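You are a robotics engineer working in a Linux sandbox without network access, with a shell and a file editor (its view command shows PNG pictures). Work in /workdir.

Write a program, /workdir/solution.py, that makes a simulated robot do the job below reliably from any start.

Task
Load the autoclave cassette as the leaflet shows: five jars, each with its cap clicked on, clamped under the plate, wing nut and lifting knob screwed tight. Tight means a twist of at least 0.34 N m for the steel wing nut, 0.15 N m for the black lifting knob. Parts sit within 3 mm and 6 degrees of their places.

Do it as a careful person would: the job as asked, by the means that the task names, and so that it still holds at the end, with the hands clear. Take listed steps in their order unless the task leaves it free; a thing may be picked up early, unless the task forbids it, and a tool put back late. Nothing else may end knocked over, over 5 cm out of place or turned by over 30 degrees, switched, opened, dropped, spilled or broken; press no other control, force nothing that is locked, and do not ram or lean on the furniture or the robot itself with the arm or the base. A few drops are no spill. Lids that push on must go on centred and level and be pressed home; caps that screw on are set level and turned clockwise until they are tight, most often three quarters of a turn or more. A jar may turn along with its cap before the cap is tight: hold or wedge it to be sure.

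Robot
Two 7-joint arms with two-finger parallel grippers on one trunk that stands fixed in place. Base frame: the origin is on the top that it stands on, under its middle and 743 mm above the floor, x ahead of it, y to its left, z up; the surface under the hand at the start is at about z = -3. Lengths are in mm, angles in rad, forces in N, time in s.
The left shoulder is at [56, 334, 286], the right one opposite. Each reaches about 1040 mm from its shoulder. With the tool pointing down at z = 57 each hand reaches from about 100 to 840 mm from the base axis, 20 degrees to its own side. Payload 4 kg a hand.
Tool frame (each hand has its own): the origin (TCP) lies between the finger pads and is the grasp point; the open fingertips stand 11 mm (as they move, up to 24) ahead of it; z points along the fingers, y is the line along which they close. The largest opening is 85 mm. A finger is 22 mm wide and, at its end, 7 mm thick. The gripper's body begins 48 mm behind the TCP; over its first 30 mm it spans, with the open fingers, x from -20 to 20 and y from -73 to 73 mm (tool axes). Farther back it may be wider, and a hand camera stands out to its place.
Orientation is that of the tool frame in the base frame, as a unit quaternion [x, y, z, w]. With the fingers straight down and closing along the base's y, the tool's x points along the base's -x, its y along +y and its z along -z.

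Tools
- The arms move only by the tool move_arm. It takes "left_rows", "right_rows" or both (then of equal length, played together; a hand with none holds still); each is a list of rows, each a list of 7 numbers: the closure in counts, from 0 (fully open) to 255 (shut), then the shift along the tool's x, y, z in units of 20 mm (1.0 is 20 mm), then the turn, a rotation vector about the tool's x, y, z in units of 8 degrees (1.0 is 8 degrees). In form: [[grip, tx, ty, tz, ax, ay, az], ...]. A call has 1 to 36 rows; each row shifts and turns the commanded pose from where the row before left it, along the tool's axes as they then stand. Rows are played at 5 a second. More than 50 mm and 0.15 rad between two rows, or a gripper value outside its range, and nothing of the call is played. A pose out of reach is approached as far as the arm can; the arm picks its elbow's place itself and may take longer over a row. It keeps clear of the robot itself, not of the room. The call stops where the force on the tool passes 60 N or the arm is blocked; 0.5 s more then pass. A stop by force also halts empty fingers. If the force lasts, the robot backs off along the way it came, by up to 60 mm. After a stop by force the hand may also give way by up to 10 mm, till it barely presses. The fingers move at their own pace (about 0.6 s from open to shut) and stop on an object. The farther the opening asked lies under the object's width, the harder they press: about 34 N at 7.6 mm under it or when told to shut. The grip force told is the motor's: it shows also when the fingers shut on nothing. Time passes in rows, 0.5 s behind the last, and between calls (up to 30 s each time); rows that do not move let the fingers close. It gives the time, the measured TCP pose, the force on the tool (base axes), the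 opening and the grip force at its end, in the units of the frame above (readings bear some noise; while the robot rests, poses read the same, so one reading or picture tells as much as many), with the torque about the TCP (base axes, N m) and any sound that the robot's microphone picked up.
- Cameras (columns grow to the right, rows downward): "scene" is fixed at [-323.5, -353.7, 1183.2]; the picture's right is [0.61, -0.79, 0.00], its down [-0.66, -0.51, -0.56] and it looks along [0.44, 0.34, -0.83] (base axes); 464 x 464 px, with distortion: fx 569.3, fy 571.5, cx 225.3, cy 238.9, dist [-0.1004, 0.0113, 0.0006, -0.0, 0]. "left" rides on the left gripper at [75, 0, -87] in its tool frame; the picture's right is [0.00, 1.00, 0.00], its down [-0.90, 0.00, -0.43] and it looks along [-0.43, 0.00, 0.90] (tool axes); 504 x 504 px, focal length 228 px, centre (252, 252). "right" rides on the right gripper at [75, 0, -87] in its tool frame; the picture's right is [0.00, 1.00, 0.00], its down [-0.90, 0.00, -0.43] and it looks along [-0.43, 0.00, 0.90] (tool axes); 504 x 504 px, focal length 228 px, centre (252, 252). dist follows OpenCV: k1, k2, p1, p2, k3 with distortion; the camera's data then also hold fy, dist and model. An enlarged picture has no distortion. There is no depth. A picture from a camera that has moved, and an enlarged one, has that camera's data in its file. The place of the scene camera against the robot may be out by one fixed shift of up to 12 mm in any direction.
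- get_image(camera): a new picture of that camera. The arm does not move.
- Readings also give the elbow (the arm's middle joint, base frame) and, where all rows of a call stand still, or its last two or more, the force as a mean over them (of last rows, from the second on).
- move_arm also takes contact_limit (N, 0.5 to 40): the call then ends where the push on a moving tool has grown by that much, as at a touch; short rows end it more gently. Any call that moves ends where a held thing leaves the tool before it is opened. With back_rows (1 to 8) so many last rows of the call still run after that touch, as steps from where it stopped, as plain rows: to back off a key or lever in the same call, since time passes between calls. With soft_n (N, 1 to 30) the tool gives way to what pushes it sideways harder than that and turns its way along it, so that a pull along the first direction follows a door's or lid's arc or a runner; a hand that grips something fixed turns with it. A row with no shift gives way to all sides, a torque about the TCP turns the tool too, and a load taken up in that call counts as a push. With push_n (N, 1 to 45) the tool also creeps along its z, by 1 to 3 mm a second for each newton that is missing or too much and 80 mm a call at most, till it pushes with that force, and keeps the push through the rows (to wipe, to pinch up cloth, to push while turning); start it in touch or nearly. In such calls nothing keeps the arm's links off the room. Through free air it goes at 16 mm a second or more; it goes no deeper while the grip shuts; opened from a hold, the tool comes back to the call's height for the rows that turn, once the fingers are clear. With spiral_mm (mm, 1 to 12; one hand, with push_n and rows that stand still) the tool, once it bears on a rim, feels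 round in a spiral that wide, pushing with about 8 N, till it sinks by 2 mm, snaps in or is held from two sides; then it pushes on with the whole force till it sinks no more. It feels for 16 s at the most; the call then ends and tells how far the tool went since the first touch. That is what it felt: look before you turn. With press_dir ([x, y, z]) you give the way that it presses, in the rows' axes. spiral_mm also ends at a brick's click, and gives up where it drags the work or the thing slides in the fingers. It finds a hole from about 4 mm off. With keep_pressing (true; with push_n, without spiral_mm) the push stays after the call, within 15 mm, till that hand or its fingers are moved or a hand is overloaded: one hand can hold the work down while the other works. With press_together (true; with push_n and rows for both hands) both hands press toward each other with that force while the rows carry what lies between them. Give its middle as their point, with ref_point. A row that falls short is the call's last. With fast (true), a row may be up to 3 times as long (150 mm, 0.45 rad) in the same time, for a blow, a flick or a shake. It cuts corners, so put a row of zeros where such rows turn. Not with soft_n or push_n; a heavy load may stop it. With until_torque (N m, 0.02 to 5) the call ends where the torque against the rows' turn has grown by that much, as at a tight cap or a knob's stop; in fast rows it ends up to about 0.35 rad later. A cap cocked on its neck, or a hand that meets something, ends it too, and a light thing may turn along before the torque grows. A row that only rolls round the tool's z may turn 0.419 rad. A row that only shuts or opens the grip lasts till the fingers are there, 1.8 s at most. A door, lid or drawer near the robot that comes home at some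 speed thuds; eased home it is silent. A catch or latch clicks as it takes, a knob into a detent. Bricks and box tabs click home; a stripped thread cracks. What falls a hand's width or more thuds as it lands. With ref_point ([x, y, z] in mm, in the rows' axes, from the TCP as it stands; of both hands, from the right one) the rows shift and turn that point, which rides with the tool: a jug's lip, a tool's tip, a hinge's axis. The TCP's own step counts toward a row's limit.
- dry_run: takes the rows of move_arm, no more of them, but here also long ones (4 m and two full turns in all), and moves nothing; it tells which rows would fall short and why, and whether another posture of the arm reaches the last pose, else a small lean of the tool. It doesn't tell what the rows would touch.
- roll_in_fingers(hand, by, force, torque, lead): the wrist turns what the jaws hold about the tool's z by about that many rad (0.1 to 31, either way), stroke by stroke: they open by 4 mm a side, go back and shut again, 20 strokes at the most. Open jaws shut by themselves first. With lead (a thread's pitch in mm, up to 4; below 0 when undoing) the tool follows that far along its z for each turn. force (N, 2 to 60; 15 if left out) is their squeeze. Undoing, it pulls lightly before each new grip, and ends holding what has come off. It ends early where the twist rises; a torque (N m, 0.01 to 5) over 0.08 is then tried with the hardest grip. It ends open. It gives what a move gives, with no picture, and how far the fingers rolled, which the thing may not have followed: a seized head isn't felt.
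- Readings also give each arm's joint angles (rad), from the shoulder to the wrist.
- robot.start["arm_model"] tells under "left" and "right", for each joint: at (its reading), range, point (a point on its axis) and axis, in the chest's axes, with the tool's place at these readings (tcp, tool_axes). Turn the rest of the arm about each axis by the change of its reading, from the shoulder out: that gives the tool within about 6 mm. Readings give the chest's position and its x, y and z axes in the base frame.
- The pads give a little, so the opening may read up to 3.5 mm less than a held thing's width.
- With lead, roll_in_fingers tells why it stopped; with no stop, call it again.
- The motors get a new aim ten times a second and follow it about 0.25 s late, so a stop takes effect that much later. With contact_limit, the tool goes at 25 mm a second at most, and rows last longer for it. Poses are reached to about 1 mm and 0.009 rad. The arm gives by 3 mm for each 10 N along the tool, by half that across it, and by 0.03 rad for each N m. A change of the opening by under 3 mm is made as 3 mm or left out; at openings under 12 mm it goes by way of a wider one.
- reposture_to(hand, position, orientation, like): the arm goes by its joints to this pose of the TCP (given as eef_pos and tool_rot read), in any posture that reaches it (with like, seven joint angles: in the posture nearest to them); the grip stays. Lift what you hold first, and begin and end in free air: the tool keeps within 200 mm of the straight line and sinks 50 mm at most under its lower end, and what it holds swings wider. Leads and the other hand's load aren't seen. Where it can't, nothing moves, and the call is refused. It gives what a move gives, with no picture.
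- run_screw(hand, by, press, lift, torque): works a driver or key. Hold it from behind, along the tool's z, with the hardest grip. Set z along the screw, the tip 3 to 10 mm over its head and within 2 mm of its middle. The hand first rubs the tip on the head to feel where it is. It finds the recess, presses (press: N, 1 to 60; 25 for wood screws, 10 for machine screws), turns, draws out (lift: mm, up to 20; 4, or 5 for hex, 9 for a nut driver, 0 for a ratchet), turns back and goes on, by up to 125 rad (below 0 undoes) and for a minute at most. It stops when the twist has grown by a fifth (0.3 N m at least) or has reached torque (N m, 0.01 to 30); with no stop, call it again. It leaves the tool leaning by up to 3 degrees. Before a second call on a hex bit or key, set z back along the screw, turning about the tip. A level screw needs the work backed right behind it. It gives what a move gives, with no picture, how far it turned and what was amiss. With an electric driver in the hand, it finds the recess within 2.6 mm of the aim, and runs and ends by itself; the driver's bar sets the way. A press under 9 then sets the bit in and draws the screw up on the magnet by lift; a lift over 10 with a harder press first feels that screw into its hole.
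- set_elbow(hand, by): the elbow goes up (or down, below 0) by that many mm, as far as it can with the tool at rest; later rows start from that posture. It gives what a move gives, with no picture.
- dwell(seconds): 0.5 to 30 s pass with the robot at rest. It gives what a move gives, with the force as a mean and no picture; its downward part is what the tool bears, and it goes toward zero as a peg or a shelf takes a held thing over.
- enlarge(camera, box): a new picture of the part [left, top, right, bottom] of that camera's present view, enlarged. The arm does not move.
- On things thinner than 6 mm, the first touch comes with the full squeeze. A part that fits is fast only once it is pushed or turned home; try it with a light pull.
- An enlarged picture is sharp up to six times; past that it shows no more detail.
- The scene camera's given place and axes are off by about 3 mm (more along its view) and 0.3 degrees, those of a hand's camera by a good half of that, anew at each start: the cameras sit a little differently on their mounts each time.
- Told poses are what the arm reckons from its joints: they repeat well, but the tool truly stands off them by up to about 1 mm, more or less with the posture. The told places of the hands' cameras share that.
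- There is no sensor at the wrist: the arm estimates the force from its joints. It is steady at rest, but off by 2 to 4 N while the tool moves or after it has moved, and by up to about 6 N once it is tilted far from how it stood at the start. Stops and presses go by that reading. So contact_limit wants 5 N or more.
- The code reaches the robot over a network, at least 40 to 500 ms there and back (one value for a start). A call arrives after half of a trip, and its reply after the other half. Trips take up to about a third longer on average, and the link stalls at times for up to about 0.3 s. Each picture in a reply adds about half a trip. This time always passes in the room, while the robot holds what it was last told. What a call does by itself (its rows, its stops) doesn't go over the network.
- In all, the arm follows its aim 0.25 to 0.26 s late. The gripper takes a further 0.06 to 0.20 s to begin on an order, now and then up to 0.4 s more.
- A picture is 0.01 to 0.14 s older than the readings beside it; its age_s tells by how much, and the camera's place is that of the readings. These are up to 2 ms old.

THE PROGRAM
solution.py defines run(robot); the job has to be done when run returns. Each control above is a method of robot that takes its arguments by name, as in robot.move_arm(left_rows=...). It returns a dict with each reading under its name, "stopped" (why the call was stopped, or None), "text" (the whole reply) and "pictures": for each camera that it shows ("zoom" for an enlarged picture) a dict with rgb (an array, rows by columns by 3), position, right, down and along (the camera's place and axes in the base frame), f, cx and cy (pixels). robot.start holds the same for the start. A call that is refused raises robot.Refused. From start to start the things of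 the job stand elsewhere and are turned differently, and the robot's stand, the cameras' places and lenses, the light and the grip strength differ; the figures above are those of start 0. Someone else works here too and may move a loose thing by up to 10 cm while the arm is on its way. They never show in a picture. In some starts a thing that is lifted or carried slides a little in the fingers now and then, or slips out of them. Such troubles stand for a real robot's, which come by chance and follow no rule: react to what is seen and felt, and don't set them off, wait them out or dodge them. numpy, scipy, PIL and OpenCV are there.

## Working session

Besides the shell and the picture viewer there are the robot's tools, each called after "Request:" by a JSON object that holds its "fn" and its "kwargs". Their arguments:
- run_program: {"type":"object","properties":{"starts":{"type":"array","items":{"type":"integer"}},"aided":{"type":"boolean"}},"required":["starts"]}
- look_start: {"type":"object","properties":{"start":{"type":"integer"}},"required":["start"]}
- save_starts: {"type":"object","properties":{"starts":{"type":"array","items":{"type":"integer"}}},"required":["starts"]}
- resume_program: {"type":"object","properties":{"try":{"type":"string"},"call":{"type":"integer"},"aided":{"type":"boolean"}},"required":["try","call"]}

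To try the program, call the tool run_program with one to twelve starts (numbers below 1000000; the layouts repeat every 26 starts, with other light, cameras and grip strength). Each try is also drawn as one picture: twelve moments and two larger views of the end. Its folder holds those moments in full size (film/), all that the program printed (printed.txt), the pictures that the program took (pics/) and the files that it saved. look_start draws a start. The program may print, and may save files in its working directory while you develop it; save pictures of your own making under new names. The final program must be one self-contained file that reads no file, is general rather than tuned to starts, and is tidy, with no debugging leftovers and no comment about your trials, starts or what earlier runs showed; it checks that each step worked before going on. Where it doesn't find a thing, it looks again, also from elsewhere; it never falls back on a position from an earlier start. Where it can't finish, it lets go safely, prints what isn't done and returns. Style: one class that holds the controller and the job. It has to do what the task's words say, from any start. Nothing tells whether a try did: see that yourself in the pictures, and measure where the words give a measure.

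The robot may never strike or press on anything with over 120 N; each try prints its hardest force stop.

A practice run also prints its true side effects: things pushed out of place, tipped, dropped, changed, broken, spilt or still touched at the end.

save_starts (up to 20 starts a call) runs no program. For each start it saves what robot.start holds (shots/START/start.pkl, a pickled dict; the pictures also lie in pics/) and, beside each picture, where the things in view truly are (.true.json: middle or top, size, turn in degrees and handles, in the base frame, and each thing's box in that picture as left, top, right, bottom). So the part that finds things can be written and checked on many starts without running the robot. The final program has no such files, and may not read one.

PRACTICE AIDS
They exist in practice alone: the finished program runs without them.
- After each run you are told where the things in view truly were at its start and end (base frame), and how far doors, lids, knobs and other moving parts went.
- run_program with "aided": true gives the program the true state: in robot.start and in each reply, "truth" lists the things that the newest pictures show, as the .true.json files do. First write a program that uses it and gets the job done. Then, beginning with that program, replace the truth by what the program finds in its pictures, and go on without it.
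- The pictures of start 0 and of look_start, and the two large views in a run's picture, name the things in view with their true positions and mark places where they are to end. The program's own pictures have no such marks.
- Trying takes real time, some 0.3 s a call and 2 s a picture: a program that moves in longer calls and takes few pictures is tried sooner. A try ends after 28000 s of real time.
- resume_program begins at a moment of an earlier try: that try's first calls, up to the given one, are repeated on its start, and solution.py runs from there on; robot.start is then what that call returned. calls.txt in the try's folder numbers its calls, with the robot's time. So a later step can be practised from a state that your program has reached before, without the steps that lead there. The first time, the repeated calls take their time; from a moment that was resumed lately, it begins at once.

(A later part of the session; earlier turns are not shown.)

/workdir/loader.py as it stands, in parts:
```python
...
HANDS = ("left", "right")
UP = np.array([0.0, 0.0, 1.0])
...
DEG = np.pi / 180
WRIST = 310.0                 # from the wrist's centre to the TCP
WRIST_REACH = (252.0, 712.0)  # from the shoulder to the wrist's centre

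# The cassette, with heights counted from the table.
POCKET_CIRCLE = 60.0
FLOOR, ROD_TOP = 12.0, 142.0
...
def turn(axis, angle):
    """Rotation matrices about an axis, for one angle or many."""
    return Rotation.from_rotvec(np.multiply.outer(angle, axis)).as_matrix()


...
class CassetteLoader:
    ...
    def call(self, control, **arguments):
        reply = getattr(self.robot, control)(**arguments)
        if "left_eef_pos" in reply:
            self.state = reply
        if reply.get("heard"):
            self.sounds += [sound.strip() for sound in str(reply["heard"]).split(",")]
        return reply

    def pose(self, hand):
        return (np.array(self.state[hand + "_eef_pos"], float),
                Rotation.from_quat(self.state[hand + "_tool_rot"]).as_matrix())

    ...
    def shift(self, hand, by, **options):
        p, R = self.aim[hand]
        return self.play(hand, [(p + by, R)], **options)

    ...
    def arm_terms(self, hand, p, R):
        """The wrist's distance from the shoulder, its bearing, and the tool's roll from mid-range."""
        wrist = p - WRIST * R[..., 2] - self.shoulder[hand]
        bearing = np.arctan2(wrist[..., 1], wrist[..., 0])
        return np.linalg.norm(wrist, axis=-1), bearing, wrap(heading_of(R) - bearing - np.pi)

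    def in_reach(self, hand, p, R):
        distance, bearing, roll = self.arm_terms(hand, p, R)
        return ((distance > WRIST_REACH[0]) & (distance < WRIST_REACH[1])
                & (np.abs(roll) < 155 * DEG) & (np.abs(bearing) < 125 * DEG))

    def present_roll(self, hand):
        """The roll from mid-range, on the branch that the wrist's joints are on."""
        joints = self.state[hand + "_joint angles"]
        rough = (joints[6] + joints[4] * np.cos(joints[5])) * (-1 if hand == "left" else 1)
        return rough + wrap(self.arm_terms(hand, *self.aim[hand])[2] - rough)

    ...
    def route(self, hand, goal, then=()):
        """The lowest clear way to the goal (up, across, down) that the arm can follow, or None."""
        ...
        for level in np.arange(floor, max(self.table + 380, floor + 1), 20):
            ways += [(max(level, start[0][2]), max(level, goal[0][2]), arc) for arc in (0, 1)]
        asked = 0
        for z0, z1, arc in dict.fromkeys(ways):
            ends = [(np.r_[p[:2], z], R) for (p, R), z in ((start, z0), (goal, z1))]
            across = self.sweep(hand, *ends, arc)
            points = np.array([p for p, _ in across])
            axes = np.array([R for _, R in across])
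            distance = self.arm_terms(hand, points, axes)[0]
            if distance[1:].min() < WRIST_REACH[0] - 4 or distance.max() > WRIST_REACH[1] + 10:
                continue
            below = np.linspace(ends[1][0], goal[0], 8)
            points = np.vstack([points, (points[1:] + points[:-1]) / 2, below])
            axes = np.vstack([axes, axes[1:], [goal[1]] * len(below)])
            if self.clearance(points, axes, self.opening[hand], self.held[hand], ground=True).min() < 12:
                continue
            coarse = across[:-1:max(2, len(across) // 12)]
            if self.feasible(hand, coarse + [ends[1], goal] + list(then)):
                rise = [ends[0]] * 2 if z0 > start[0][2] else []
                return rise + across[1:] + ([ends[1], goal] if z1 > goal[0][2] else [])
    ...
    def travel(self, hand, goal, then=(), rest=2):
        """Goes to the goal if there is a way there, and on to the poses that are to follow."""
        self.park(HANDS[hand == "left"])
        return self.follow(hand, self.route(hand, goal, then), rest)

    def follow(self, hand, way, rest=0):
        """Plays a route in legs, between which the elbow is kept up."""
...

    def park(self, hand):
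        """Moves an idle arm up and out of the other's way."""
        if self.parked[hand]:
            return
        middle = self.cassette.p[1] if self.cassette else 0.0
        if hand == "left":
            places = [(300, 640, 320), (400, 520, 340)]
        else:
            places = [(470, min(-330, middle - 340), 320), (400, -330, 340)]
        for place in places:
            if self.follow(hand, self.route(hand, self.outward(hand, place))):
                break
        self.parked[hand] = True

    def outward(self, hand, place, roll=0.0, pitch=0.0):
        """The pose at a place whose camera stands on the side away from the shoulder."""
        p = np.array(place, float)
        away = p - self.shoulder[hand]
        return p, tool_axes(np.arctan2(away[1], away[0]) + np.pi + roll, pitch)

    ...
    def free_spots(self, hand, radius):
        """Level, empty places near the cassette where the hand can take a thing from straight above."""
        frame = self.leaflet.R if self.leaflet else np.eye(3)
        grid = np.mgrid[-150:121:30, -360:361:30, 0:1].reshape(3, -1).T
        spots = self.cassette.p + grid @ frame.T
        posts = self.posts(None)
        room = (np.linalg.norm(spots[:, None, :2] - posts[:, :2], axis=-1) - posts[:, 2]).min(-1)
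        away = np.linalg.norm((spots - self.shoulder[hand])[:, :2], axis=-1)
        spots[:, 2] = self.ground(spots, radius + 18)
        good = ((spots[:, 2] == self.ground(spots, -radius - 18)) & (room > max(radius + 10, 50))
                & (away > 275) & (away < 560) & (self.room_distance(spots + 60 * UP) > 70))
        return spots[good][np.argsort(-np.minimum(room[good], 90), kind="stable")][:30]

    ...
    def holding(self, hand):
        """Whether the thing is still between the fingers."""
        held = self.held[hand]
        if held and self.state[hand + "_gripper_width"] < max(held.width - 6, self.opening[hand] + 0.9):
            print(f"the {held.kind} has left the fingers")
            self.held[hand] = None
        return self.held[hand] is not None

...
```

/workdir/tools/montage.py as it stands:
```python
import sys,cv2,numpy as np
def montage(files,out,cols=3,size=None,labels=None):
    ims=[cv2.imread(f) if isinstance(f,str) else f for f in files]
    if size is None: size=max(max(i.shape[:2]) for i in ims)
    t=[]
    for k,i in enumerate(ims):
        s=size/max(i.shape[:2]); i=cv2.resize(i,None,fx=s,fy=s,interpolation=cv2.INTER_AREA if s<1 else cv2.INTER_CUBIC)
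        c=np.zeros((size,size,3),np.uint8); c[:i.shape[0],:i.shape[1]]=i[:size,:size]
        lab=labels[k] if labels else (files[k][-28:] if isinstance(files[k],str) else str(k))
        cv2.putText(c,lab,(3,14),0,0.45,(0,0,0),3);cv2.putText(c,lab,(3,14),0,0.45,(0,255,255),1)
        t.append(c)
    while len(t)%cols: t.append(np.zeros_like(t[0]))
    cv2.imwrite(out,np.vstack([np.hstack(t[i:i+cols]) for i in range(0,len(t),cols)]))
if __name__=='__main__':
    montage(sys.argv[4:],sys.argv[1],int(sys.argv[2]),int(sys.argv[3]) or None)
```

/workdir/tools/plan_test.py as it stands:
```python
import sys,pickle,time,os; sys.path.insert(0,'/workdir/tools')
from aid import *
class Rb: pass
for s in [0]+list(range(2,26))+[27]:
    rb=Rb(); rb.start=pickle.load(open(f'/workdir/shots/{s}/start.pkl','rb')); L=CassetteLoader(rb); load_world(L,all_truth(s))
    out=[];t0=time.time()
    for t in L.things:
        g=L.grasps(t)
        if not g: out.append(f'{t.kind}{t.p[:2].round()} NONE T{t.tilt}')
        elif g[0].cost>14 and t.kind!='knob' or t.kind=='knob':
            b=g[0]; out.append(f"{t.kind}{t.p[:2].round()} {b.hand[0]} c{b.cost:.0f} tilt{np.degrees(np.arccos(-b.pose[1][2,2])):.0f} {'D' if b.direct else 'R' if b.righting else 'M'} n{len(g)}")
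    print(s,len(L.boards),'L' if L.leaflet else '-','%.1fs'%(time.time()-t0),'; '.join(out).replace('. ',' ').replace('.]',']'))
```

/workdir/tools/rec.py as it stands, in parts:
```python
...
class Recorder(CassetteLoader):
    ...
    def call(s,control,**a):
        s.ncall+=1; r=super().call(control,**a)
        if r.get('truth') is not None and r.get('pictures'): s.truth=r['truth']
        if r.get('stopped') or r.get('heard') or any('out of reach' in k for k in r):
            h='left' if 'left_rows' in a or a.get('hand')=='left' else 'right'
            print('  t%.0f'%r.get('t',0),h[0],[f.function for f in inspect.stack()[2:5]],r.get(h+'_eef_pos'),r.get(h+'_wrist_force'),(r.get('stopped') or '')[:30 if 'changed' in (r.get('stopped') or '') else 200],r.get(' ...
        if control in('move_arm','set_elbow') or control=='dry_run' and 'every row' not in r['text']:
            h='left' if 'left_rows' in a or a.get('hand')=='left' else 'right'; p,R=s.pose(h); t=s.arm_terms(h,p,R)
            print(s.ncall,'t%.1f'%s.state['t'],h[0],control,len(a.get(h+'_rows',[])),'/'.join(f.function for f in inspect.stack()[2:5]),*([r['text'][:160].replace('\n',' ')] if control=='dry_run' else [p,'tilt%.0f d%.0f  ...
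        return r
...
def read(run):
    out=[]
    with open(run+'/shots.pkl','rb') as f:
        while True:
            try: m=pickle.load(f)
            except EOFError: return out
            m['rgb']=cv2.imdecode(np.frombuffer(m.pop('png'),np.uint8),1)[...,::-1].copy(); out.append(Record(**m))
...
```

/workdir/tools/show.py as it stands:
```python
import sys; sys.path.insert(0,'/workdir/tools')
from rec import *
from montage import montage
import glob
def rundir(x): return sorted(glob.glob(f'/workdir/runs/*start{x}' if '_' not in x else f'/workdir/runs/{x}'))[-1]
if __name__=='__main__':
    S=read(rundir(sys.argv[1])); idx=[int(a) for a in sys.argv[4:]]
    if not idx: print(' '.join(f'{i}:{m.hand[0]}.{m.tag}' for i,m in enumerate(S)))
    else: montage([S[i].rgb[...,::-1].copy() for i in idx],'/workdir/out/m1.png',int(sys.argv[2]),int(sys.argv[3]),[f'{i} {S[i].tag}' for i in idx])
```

```bash
cd /workdir
grep -n "knocks" loader.py; sed -n '/def play/,/return trouble/p' loader.py | head -16
echo; grep -n "" runs/021_start38/log.txt | sed -n 4,16p | cut -c1-130; awk '{t=substr($2,2)+0} t>138 && t<170' runs/021_start38/moves.txt | cut -c1-120
echo; sed -n '/t337/,/t460/p' runs/021_start43/log.txt | cut -c1-130;  awk '{t=substr($2,2)+0} t>362 && t<392' runs/021_start43/moves.txt | cut -c1-120
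```

```text
147:        self.knocks = 0
308:                self.knocks += self.holding(hand) or "left the tool" not in self.state["text"]
309:                if self.knocks > 4:
    def play(self, hand, poses, step=49.0, rest=0, angle=0.145, **options):
        """Moves through the poses.  Returns why the move ended early, or None."""
        start, end = self.aim[hand][0], poses[-1]
        rows = self.rows(hand, list(poses) + [end] * rest, step, angle)
        self.parked[hand] = False
        for first in range(0, len(rows), 36):
            reply = self.call("move_arm", **{hand + "_rows": rows[first:first + 36]}, **options)
            trouble = reply["stopped"] or next((key for key in reply if "out of reach" in key), None)
            if trouble:
                break
        p, R = self.pose(hand)
        way = end[0] - start
        if trouble and "row's line" in trouble and len(poses) == 1 and way.any():
            self.aim[hand] = (start + way * np.dot(p - start, way) / np.dot(way, way), end[1])
        elif trouble:
            self.aim[hand] = (p, R)

4:t100 pick jar [381. 462.   5.] left ('D', 50.8, 87.1)
5:t113 released jar [299.9 137.4  12.9] true-mine [ 0.1 -0.4 -0.9] 0
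6:t130 pick jar [406. 573.  -3.] left ('D', 50.0, 87.3)
7:  in hand [-0.8 -1.6  7.5] tilt 6 mine 1
8:the jar has left the fingers
9:t186 pick jar [440. 355.   5.] left ('D', 50.4, 87.9)
10:t199 released jar [340.1  78.9  12.2] true-mine [-0.1 -0.9 -0.2] 0
11:  MOVED jar [300. 639. 240.] [204. 575.  -3.] pic 1 tcp [233.8 615.7 408.7] t 204.7
12:t205 pick jar [300. 639. 240.] None None
13:t239 pick jar [204. 575.  -3.] left ('D', 50.0, 87.4)
14:t252 released jar [407.7  99.2  12.5] true-mine [ 0.3 -0.2 -0.5] 0
15:t268 pick jar [363. 312.   5.] left ('D', 50.0, 87.4)
16:t282 released jar [408.5 169.6  12.1] true-mine [ 0.5  0.4 -0.1] 0
103 t138.4 l move_arm 10 deliver/seat_jar/fit [340.3  78.4 110.5] tilt0 d401 b-42 roll-34 sw17 [256.8, 270.0, 652.9] [0.
104 t140.7 l move_arm 8 lower/sink/seat_jar [340.   78.   89.6] tilt0 d395 b-42 roll-34 sw17 [268.9, 258.9, 644.1] [0.35
105 t144.5 l move_arm 15 lower/caught/fit [341.2  78.6 119.5] tilt0 d405 b-42 roll-34 sw17 [251.1, 275.0, 657.1] [0.314,
106 t146.8 l move_arm 8 shift/fit/fit [340.   78.8 226.6] tilt0 d453 b-42 roll-34 sw14 [188.9, 308.1, 685.9] [0.22, 0.32
108 t152.4 l move_arm 19 follow/park/travel [300.1 639.5 319.8] tilt0 d522 b52 roll0 sw-1 [118.0, 394.0, 698.1] [-0.768,
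110 t156.4 r move_arm 11 follow/travel/search [ 250.9 -110.3  330.6] tilt0 d457 b49 roll0 sw-1 [51.8, -347.1, 705.9] [0.
113 t158.8 r move_arm 5 follow/travel/search [ 370.9 -134.   330.3] tilt0 d510 b32 roll1 sw1 [108.8, -296.0, 702.1] [0.7
116 t161.8 r move_arm 7 follow/park/travel [ 469.8 -330.1  319.9] tilt0 d535 b-0 roll-0 sw8 [164.0, -295.8, 692.0] [0.36
118 t165.9 l move_arm 12 follow/travel/search [460.4 330.5 330.2] tilt0 d534 b-0 roll0 sw5 [150.9, 352.2, 696.0] [-0.182
121 t169.3 l move_arm 10 follow/travel/search [290.  129.6 329.7] tilt0 d467 b-41 roll-0 sw1 [61.9, 336.0, 707.0] [0.155

t337 pick cap [390. 244.  -1.] None None
t373 pick cap [393. 241.  -2.] left ('D', 52.0, 51.1)
  in hand [ 0.3  1.  -1.9] tilt 30 mine 0
the cap has left the fingers
t421 pick cap [279. 368.   1.] left ('D', 51.6, 51.0)
press 27.0 [391.5 105.9  90.6] [-2.1, 1.1, 27.6] ['snap']
t436 released cap [391.9 105.6  74. ] true-mine [0.1 0.4 0.3] 0
t452 pick cap [468.  62.  -1.] left ('M', 52.4, 67.4)
t460 released cap [455.2 233.4  21.4] true-mine [ -0.3  -4.5 -11.4] 169
272 t363.9 l move_arm 4 follow/travel/hover [393.2 258.   86.4] tilt13 d358 b-0 roll53 sw0 [248.9, 329.1, 661.7] [0.033,
275 t365.7 l move_arm 3 follow/travel/hover [393.  258.2  87.8] tilt13 d359 b-0 roll52 sw0 [248.0, 329.1, 661.9] [0.033,
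276 t369.5 l move_arm 16 lower/pick/pick [391.3 243.7  23.7] tilt13 d346 b-3 roll55 sw3 [309.0, 333.1, 624.9] [0.009, 0.
277 t371.3 l move_arm 1 jaws/pick/pick [392.6 243.2  26.2] tilt12 d346 b-3 roll55 sw3 [305.9, 330.0, 627.1] [0.023, 0.62
278 t373.1 l move_arm 5 pick/pick/fetch [392.8 258.4  97.4] tilt13 d361 b-1 roll53 sw-0 [237.9, 326.0, 666.7] [0.051, 0.
280 t376.0 l move_arm 10 follow/travel/<genexpr> [307.9  72.5 185. ] tilt1 d413 b-46 roll68 sw3 [149.1, 261.0, 690.9] [0
283 t379.0 l move_arm 9 deliver/seat_cap/fit [387.7 105.6 111. ] tilt0 d419 b-35 roll57 sw3 [227.0, 232.0, 660.0] [0.559
284 t380.7 l move_arm 14 lower/sink/seat_cap [387.3 104.2 105.5] tilt1 d416 b-35 roll57 sw3 [230.1, 231.1, 658.0] [0.557
285 t384.4 l move_arm 15 lower/caught/fit [387.2 104.7 135.3] tilt1 d426 b-35 roll57 sw3 [212.0, 243.0, 668.8] [0.553, 0
286 t386.5 l move_arm 7 shift/fit/fit [387.3 104.  222.2] tilt1 d466 b-35 roll57 sw3 [167.8, 269.9, 688.0] [0.55, 0.298,
288 t391.1 l move_arm 15 follow/park/travel [300.4 638.8 320. ] tilt0 d521 b52 roll0 sw-10 [147.0, 370.9, 695.0] [-0.372
```

```bash
cd /workdir && for r in 30 33; do grep -B1 set_elbow runs/021_start$r/moves.txt | grep -v "^--" | sed 's/ \[[^]]*\] tilt/ tilt/; s/follow.//; s/\(\.[0-9]\)[0-9]*/\1/g' | cut -c1-150 | awk 'NR<=10 || (NR>24 && NR<=40)'; echo; done; grep -h dry_run runs/021*/moves.txt | cut -d' ' -f6- | sed 's/[0-9.]\+/N/g' | cut -c1-200 | sort | uniq -c | sort -rn | head
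```

```text
31 t33.7 r move_arm 24 travel/calib tilt0 d582 b56 roll80 sw-32 [268.1, -232.1, 638.1] [0.4, 0.5, -0.8, 1.3, 0.4, 1.4, 1.0]
32 t35.8 r set_elbow 0 travel/calib tilt0 d582 b56 roll80 sw-11 [197.0, -203.1, 663.0] [0.7, 0.4, -0.3, 1.3, 0.1, 1.3, 1.2]
565 t692.8 l move_arm 12 travel/approach tilt46 d394 b-36 roll-76 sw39 [396.1, 319.1, 540.1] [0.0, 0.9, -0.8, 2.0, -0.5, 0.2, 1.9]
566 t695.4 l set_elbow 0 travel/approach tilt46 d394 b-36 roll-76 sw13 [323.1, 224.9, 597.0] [0.4, 0.7, -0.3, 2.0, -1.3, 0.5, 2.5]
578 t717.2 l move_arm 18 travel/set_down tilt44 d602 b-42 roll66 sw67 [460.0, 230.0, 370.0] [0.2, 1.3, -1.1, 1.2, -2.6, -1.1, 1.5]
579 t718.9 l set_elbow 0 travel/set_down tilt44 d603 b-42 roll66 sw48 [433.9, 202.1, 429.0] [0.3, 1.2, -0.8, 1.2, -3.0, -1.1, 1.8]
585 t729.0 l move_arm 13 travel/approach tilt0 d533 b-70 roll53 sw50 [335.0, 136.9, 539.1] [0.6, 0.9, -1.1, 1.5, -2.2, -1.2, 1.5]
586 t731.4 l set_elbow 0 travel/approach tilt0 d533 b-70 roll53 sw16 [211.9, 117.1, 615.2] [0.9, 0.6, -0.4, 1.5, -2.8, -0.9, 1.9]

32 t35.0 r move_arm 22 travel/calib tilt0 d529 b42 roll80 sw-43 [288.7, -354.1, 638.0] [-0.0, 0.5, -1.3, 1.5, 0.5, 1.4, 0.8]
33 t37.2 r set_elbow 0 travel/calib tilt0 d529 b42 roll80 sw-16 [196.0, -301.0, 682.9] [0.2, 0.3, -0.6, 1.5, 0.2, 1.3, 1.1]
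56 t64.6 l move_arm 18 travel/calib tilt0 d536 b-51 roll-80 sw30 [300.9, 229.9, 616.1] [0.4, 0.6, -0.7, 1.5, 0.5, 1.1, 0.9]
57 t66.5 l set_elbow 0 travel/calib tilt0 d536 b-51 roll-80 sw11 [236.8, 191.9, 641.8] [0.6, 0.5, -0.3, 1.5, 0.1, 1.0, 1.2]
154 t193.8 r move_arm 9 travel/approach tilt0 d650 b73 roll43 sw-41 [263.9, -48.2, 522.9] [0.9, 0.9, -0.8, 0.9, 0.6, 1.4, 0.4]
155 t195.8 r set_elbow 0 travel/approach tilt0 d651 b72 roll43 sw-15 [196.9, -38.0, 557.1] [1.1, 0.8, -0.2, 0.9, 0.2, 1.3, 0.6]
263 t332.3 r move_arm 3 park/travel tilt0 d542 b-9 roll0 sw42 [233.0, -190.0, 642.9] [0.7, 0.5, 1.4, 1.5, 2.6, -1.5, -2.5]
264 t334.8 r set_elbow 0 park/travel tilt0 d540 b-9 roll-0 sw11 [176.0, -301.0, 688.9] [0.3, 0.2, 0.6, 1.5, 2.9, -1.3, -2.9]
275 t346.8 l move_arm 4 travel/hover tilt46 d485 b-2 roll37 sw-30 [360.9, 188.9, 543.8] [0.4, 0.9, 0.7, 1.7, -0.7, 1.6, 0.0]
276 t348.3 l set_elbow 0 travel/hover tilt46 d485 b-2 roll37 sw-15 [360.9, 250.2, 568.9] [0.2, 0.8, 0.3, 1.7, -0.6, 1.4, -0.1]
353 t454.7 l move_arm 11 travel/approach tilt0 d452 b-34 roll44 sw40 [313.2, 376.0, 619.0] [-0.1, 0.6, -1.1, 1.8, -2.4, -1.1, 1.7]
354 t457.3 l set_elbow 0 travel/approach tilt0 d452 b-34 roll44 sw8 [212.1, 274.9, 674.3] [0.3, 0.3, -0.2, 1.8, -2.9, -0.9, 2.2]
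365 t471.8 l move_arm 11 travel/<genexpr> tilt0 d437 b-46 roll-16 sw42 [285.0, 374.9, 639.0] [-0.1, 0.5, -1.4, 1.8, -2.5, -1.2, 2.7]
366 t473.3 l set_elbow 0 travel/<genexpr> tilt0 d437 b-46 roll-16 sw25 [214.0, 344.9, 676.9] [-0.0, 0.3, -1.1, 1.8, -2.7, -1.1, 2.9]
375 t484.3 l move_arm 7 travel/approach tilt9 d287 b-78 roll-2 sw31 [238.0, 261.9, 660.9] [0.4, 0.4, -1.2, 2.3, -2.2, -0.6, 2.2]
376 t486.6 l set_elbow 0 travel/approach tilt9 d288 b-78 roll-2 sw8 [119.1, 257.0, 695.9] [0.9, 0.2, -0.4, 2.3, -2.8, -0.4, 2.8]
429 t552.8 l move_arm 4 travel/hover tilt0 d481 b-74 roll39 sw29 [257.1, 118.9, 591.9] [0.8, 0.7, -0.7, 1.7, -2.5, -0.8, 1.9]
430 t554.5 l set_elbow 0 travel/hover tilt0 d481 b-74 roll39 sw12 [181.1, 104.9, 620.2] [1.1, 0.6, -0.2, 1.7, -2.8, -0.7, 2.2]
460 t595.6 l move_arm 12 travel/<genexpr> tilt0 d516 b-52 roll26 sw31 [296.0, 244.1, 623.0] [0.3, 0.6, -0.8, 1.5, -2.6, -1.1, 2.2]
461 t597.3 l set_elbow 0 travel/<genexpr> tilt0 d515 b-52 roll26 sw16 [239.1, 214.2, 648.9] [0.6, 0.5, -0.4, 1.5, -2.8, -1.0, 2.4]
474 t613.9 l move_arm 5 travel/approach tilt0 d548 b-34 roll-16 sw39 [388.0, 291.1, 547.3] [0.1, 0.9, -0.8, 1.4, -2.4, -1.1, 2.8]
475 t615.3 l set_elbow 0 travel/approach tilt0 d547 b-34 roll-16 sw26 [355.0, 256.0, 577.0] [0.2, 0.8, -0.5, 1.4, -2.6, -1.0, 3.0]
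478 t617.2 l move_arm 4 travel/hover tilt0 d613 b-36 roll-14 sw38 [401.1, 231.1, 511.1] [0.3, 1.0, -0.7, 1.1, -2.4, -1.1, 2.9]
479 t618.5 l set_elbow 0 travel/hover tilt0 d613 b-36 roll-14 sw29 [385.2, 213.0, 526.8] [0.3, 0.9, -0.5, 1.1, -2.6, -1.1, 3.0]
482 t620.2 l move_arm 3 travel/hover tilt0 d613 b-36 roll-14 sw29 [385.1, 214.0, 527.2] [0.3, 0.9, -0.5, 1.1, -2.6, -1.1, 3.0]
483 t621.1 l set_elbow 0 travel/hover tilt0 d613 b-36 roll-14 sw29 [385.1, 214.0, 527.2] [0.3, 0.9, -0.5, 1.1, -2.6, -1.1, 3.0]

     24 route/travel/approach left hand would fall short: row N, N (row N: the arm would meet the other arm; short by N mm and N rad; no clear posture reaches the last pose from here; i
     10 route/travel/approach left hand would fall short: row N, N, N, N (row N: the arm would meet the other arm; short by N mm and N rad; no clear posture reaches the last pose from
      9 route/travel/hover left hand would fall short: row N, N, N (row N: the arm would meet the other arm; short by N mm and N rad; no clear posture reaches the last pose from her
      9 route/travel/approach left hand would fall short: row N, N (row N: the arm would meet the other arm; short by N mm and N rad; no clear posture reaches the last pose from here; it
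      6 route/travel/hover left hand would fall short: row N (row N: the arm would meet the other arm; short by N mm and N rad; no clear posture reaches the last pose from here; it
      6 route/travel/approach left hand would fall short: row N, N (row N: the arm would meet the other arm; short by N mm and N rad; no clear posture reaches the last pose from here; 
      4 route/travel/approach left hand would fall short: row N, N, N, N (row N: the arm would meet the other arm; short by N mm and N rad; no clear posture reaches the last pose from 
      3 route/travel/approach left hand would fall short: row N, N, N, N (row N: the arm would meet the other arm; short by N mm and N rad; no clear posture reaches the last pose fro
      3 route/travel/approach left hand would fall short: row N, N (row N: the arm would meet the other arm; short by N mm and N rad; no clear posture reaches the last pose from here;
      2 route/travel/approach left hand would fall short: row N, N, N, N (row N: the arm would meet the other arm; short by N mm and N rad; no clear posture reaches the last pose from h
```

```bash
cd /workdir
python3 - <<'E'
s=open('loader.py').read()
a=s.index('    def in_reach('); b=s.index('    def present_roll(')
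s=s[:a]+'''    def in_reach(self, hand, p, R, slack=0.0):
        """Whether poses lie in the arm's reach with the elbow up and the wrist well bent."""
        distance, bearing, roll = self.arm_terms(hand, p, R)
        rise = np.arcsin(((p - WRIST * R[..., 2])[..., 2] - self.shoulder[hand][2]) / distance)
        dip = np.arccos(np.clip((FOREARM ** 2 + distance ** 2 - UPPER_ARM ** 2) / (2 * FOREARM * distance), -1, 1)) - rise
        ahead, aside, up = np.moveaxis(np.einsum("...i,...ij->...j", R[..., 2], turn(UP, bearing)), -1, 0)
        bend = -ahead * np.sin(dip) - up * np.cos(dip) + 0.45 * np.abs(aside)
        return ((distance > WRIST_REACH[0] - 4 * slack) & (distance < WRIST_REACH[1] + 10 * slack)
                & (np.abs(roll) < (155 + 30 * slack) * DEG) & (np.abs(bearing) < 125 * DEG) & (bend > 0.22 - 0.08 * slack))

'''+s[b:]
s=s.replace('''WRIST = 310.0                 # from the wrist's centre to the TCP
''','''UPPER_ARM, FOREARM = 421.0, 314.0
WRIST = 310.0                 # from the wrist's centre to the TCP
''')
s=s.replace('''            distance = self.arm_terms(hand, points, axes)[0]
            if distance[1:].min() < WRIST_REACH[0] - 4 or distance.max() > WRIST_REACH[1] + 10:
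                continue
''','''            if not self.in_reach(hand, points[1:], axes[1:], slack=1.0).all():
                continue
''')
a=s.index('    def park('); b=s.index('    def outward(')
s=s[:a]+'''    def untwist(self, hand):
        """Brings a wrist that has folded over back to its usual posture, high above the table."""
        joints = self.state[hand + "_joint angles"]
        if (joints[5] > 0 and abs(joints[4]) < 2.3) or self.held[hand]:
            return
        self.shift(hand, UP * max(0.0, self.table + 340 - self.aim[hand][0][2]))
        p, R = self.outward(hand, self.shoulder[hand] + [320, 0, 110])
        self.call("reposture_to", hand=hand, position=p.tolist(), like=[0, 0.3, 0, 1.5, 0, 1.3, 0],
                  orientation=Rotation.from_matrix(R).as_quat().tolist())
        self.aim[hand] = self.pose(hand)

    def park(self, hand):
        """Moves an idle arm up and out of the other's way."""
        if not self.parked[hand]:
            self.untwist(hand)
            self.follow(hand, self.route(hand, self.outward(hand, self.shoulder[hand] + PARKING[hand])))
        self.parked[hand] = True

'''+s[b:]
s=s.replace('''        self.park(HANDS[hand == "left"])
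''','''        self.park(HANDS[hand == "left"])
        self.untwist(hand)
''')
s=s.replace('''
# The cassette, with''','''PARKING = {"left": (230.0, 230.0, 150.0), "right": (320.0, -30.0, 210.0)}  # from the shoulder

# The cassette, with''')
s=s.replace("(away > 275) & (away < 560)","(away > 320) & (away < 580)")
s=s.replace('''< max(held.width - 6, self.opening[hand] + 0.9):''','''< self.opening[hand] + 0.9:''')
open('loader.py','w').write(s)
s=open('tools/rec.py').read()
s=s.replace("if r.get('stopped') or r.get('heard') or any('out of reach' in k for k in r):","if r.get('stopped') or r.get('heard') or control!='set_elbow' and any('out of reach' in k for k in r):")
open('tools/rec.py','w').write(s)
E
python3 tools/plan_test.py 2>/dev/null | sed 's/\[[^]]*\]//g' | cut -d' ' -f1,5-; python3 tools/show.py 021_start30 | tr ' ' '\n' | grep : | awk -F'[:.]' '{printf "%s%s ",$1,substr($3,1,2)}'
```

```text
0 ring r c40 tilt38 R n26; knob l c54 tilt40 R n142
2 knob l c38 tilt46 R n121
3 jar l c32 tilt30 R n24; nut r c33 tilt20 R n70; knob l c40 tilt46 R n55
4 jar l c32 tilt30 R n25; cap r c14 tilt10 D n59; knob r c37 tilt46 R n183
5 jar l c32 tilt30 R n26; nut r c30 tilt10 R n57; knob l c38 tilt46 R n202
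6 ring l c48 tilt20 R n2; nut l c41 tilt0 R n10; knob r c87 tilt15 M n96
7 cap l c25 tilt20 D n60; nut r c30 tilt10 R n45; knob r c42 tilt38 R n138
8 cap l c20 tilt20 D n59; knob l c43 tilt48 R n142
9 cap l c20 tilt20 D n40; nut r c32 tilt10 R n43; knob r c45 tilt46 R n34
10 jar r c50 tilt15 R n23; cap l c20 tilt20 D n57; cap l c17 tilt0 D n36; knob l c38 tilt46 R n110
11 cap r c20 tilt10 D n22; cap l c23 tilt20 D n86; knob r c74 tilt0 M n157
12 cap l c16 tilt20 D n56; knob l c41 tilt38 R n85
13 jar l c16 tilt20 D n80; cap r c17 tilt10 D n54; nut r c18 tiltnan D n64; knob r c41 tilt38 R n137
14 knob l c57 tilt40 R n102
15 knob r c74 tilt0 M n112
16 nut r c40 tilt30 R n5; knob l c37 tilt46 R n170
17 jar l c44 tilt46 R n38; jar l c16 tilt20 D n70; knob l c37 tilt46 R n88
18 nut l c15 tilt0 D n51; knob l c55 tilt33 R n63
19 knob r c43 tilt38 R n69
20 ring r c31 tilt20 R n54; knob r c80 tilt0 M n17
21 jar l c16 tilt20 D n78; knob r c51 tilt40 R n150
22 knob l c101 tilt46 R n55
23 ring l c16 tilt10 D n86; knob r c56 tilt38 R n130
24 nut l c34 tilt20 R n68; knob r c48 tilt30 R n40
25 cap l c20 tilt20 D n60; knob r c141 tilt38 M n1
27 nut r c35 tilt20 R n27; knob l c91 tilt46 R n14
0su 1su 2su 3su 4su 5su 6su 7su 8su 9su 10su 11su 12su 13ca 14ca 15ca 16ca 17su 18su 19su 20su 21su 22su 23ca 24ca 25ca 26ca 27pi 28pi 29he 30ca 31le 32pi 33pi 34he 35ca 36le 37pi 38pi 39he 40ca 41le 42pi 43pi 44he 45ca 46le 47pi 48pi 49he 50le 51pi 52pi 53he 54ca 55le 56pi 57pi 58he 59ca 60le 61pi 62pi 63he 64ca 65le 66pi 67pi 68he 69ca 70le 71pi 72pi 73he 74ca 75le 76pi 77pi 78se 79se 80se 81se 82pi 83pi 84he 85le 86pi 87pi 88he 89ca 90le 91pi 92pi 93he 94ca 95le 96pi 97pi 98he 99ca 100le 101pi 102pi 103he 104ca 105pi 106pi 107he 108le 109pi 110pi 111he 112ca 113fi 
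```

```bash
cd /workdir && python3 tools/show.py 021_start30 6 320 37 38 39 40 41 55   66 67 68 69 70 82   86 87 88 89 90 91 >/dev/null; python3 - <<'E'
import sys; sys.path.insert(0,'/workdir/tools')
from show import *
S=read(rundir('021_start30'))
idx=[37,38,39,40,41,55,66,67,68,69,70,82]+list(range(91,114))+[83]
montage([S[i].rgb[...,::-1].copy() for i in idx],'/workdir/out/m1.png',6,320,[f'{i} {S[i].tag}' for i in idx])
E
```

```text
(no output)
```

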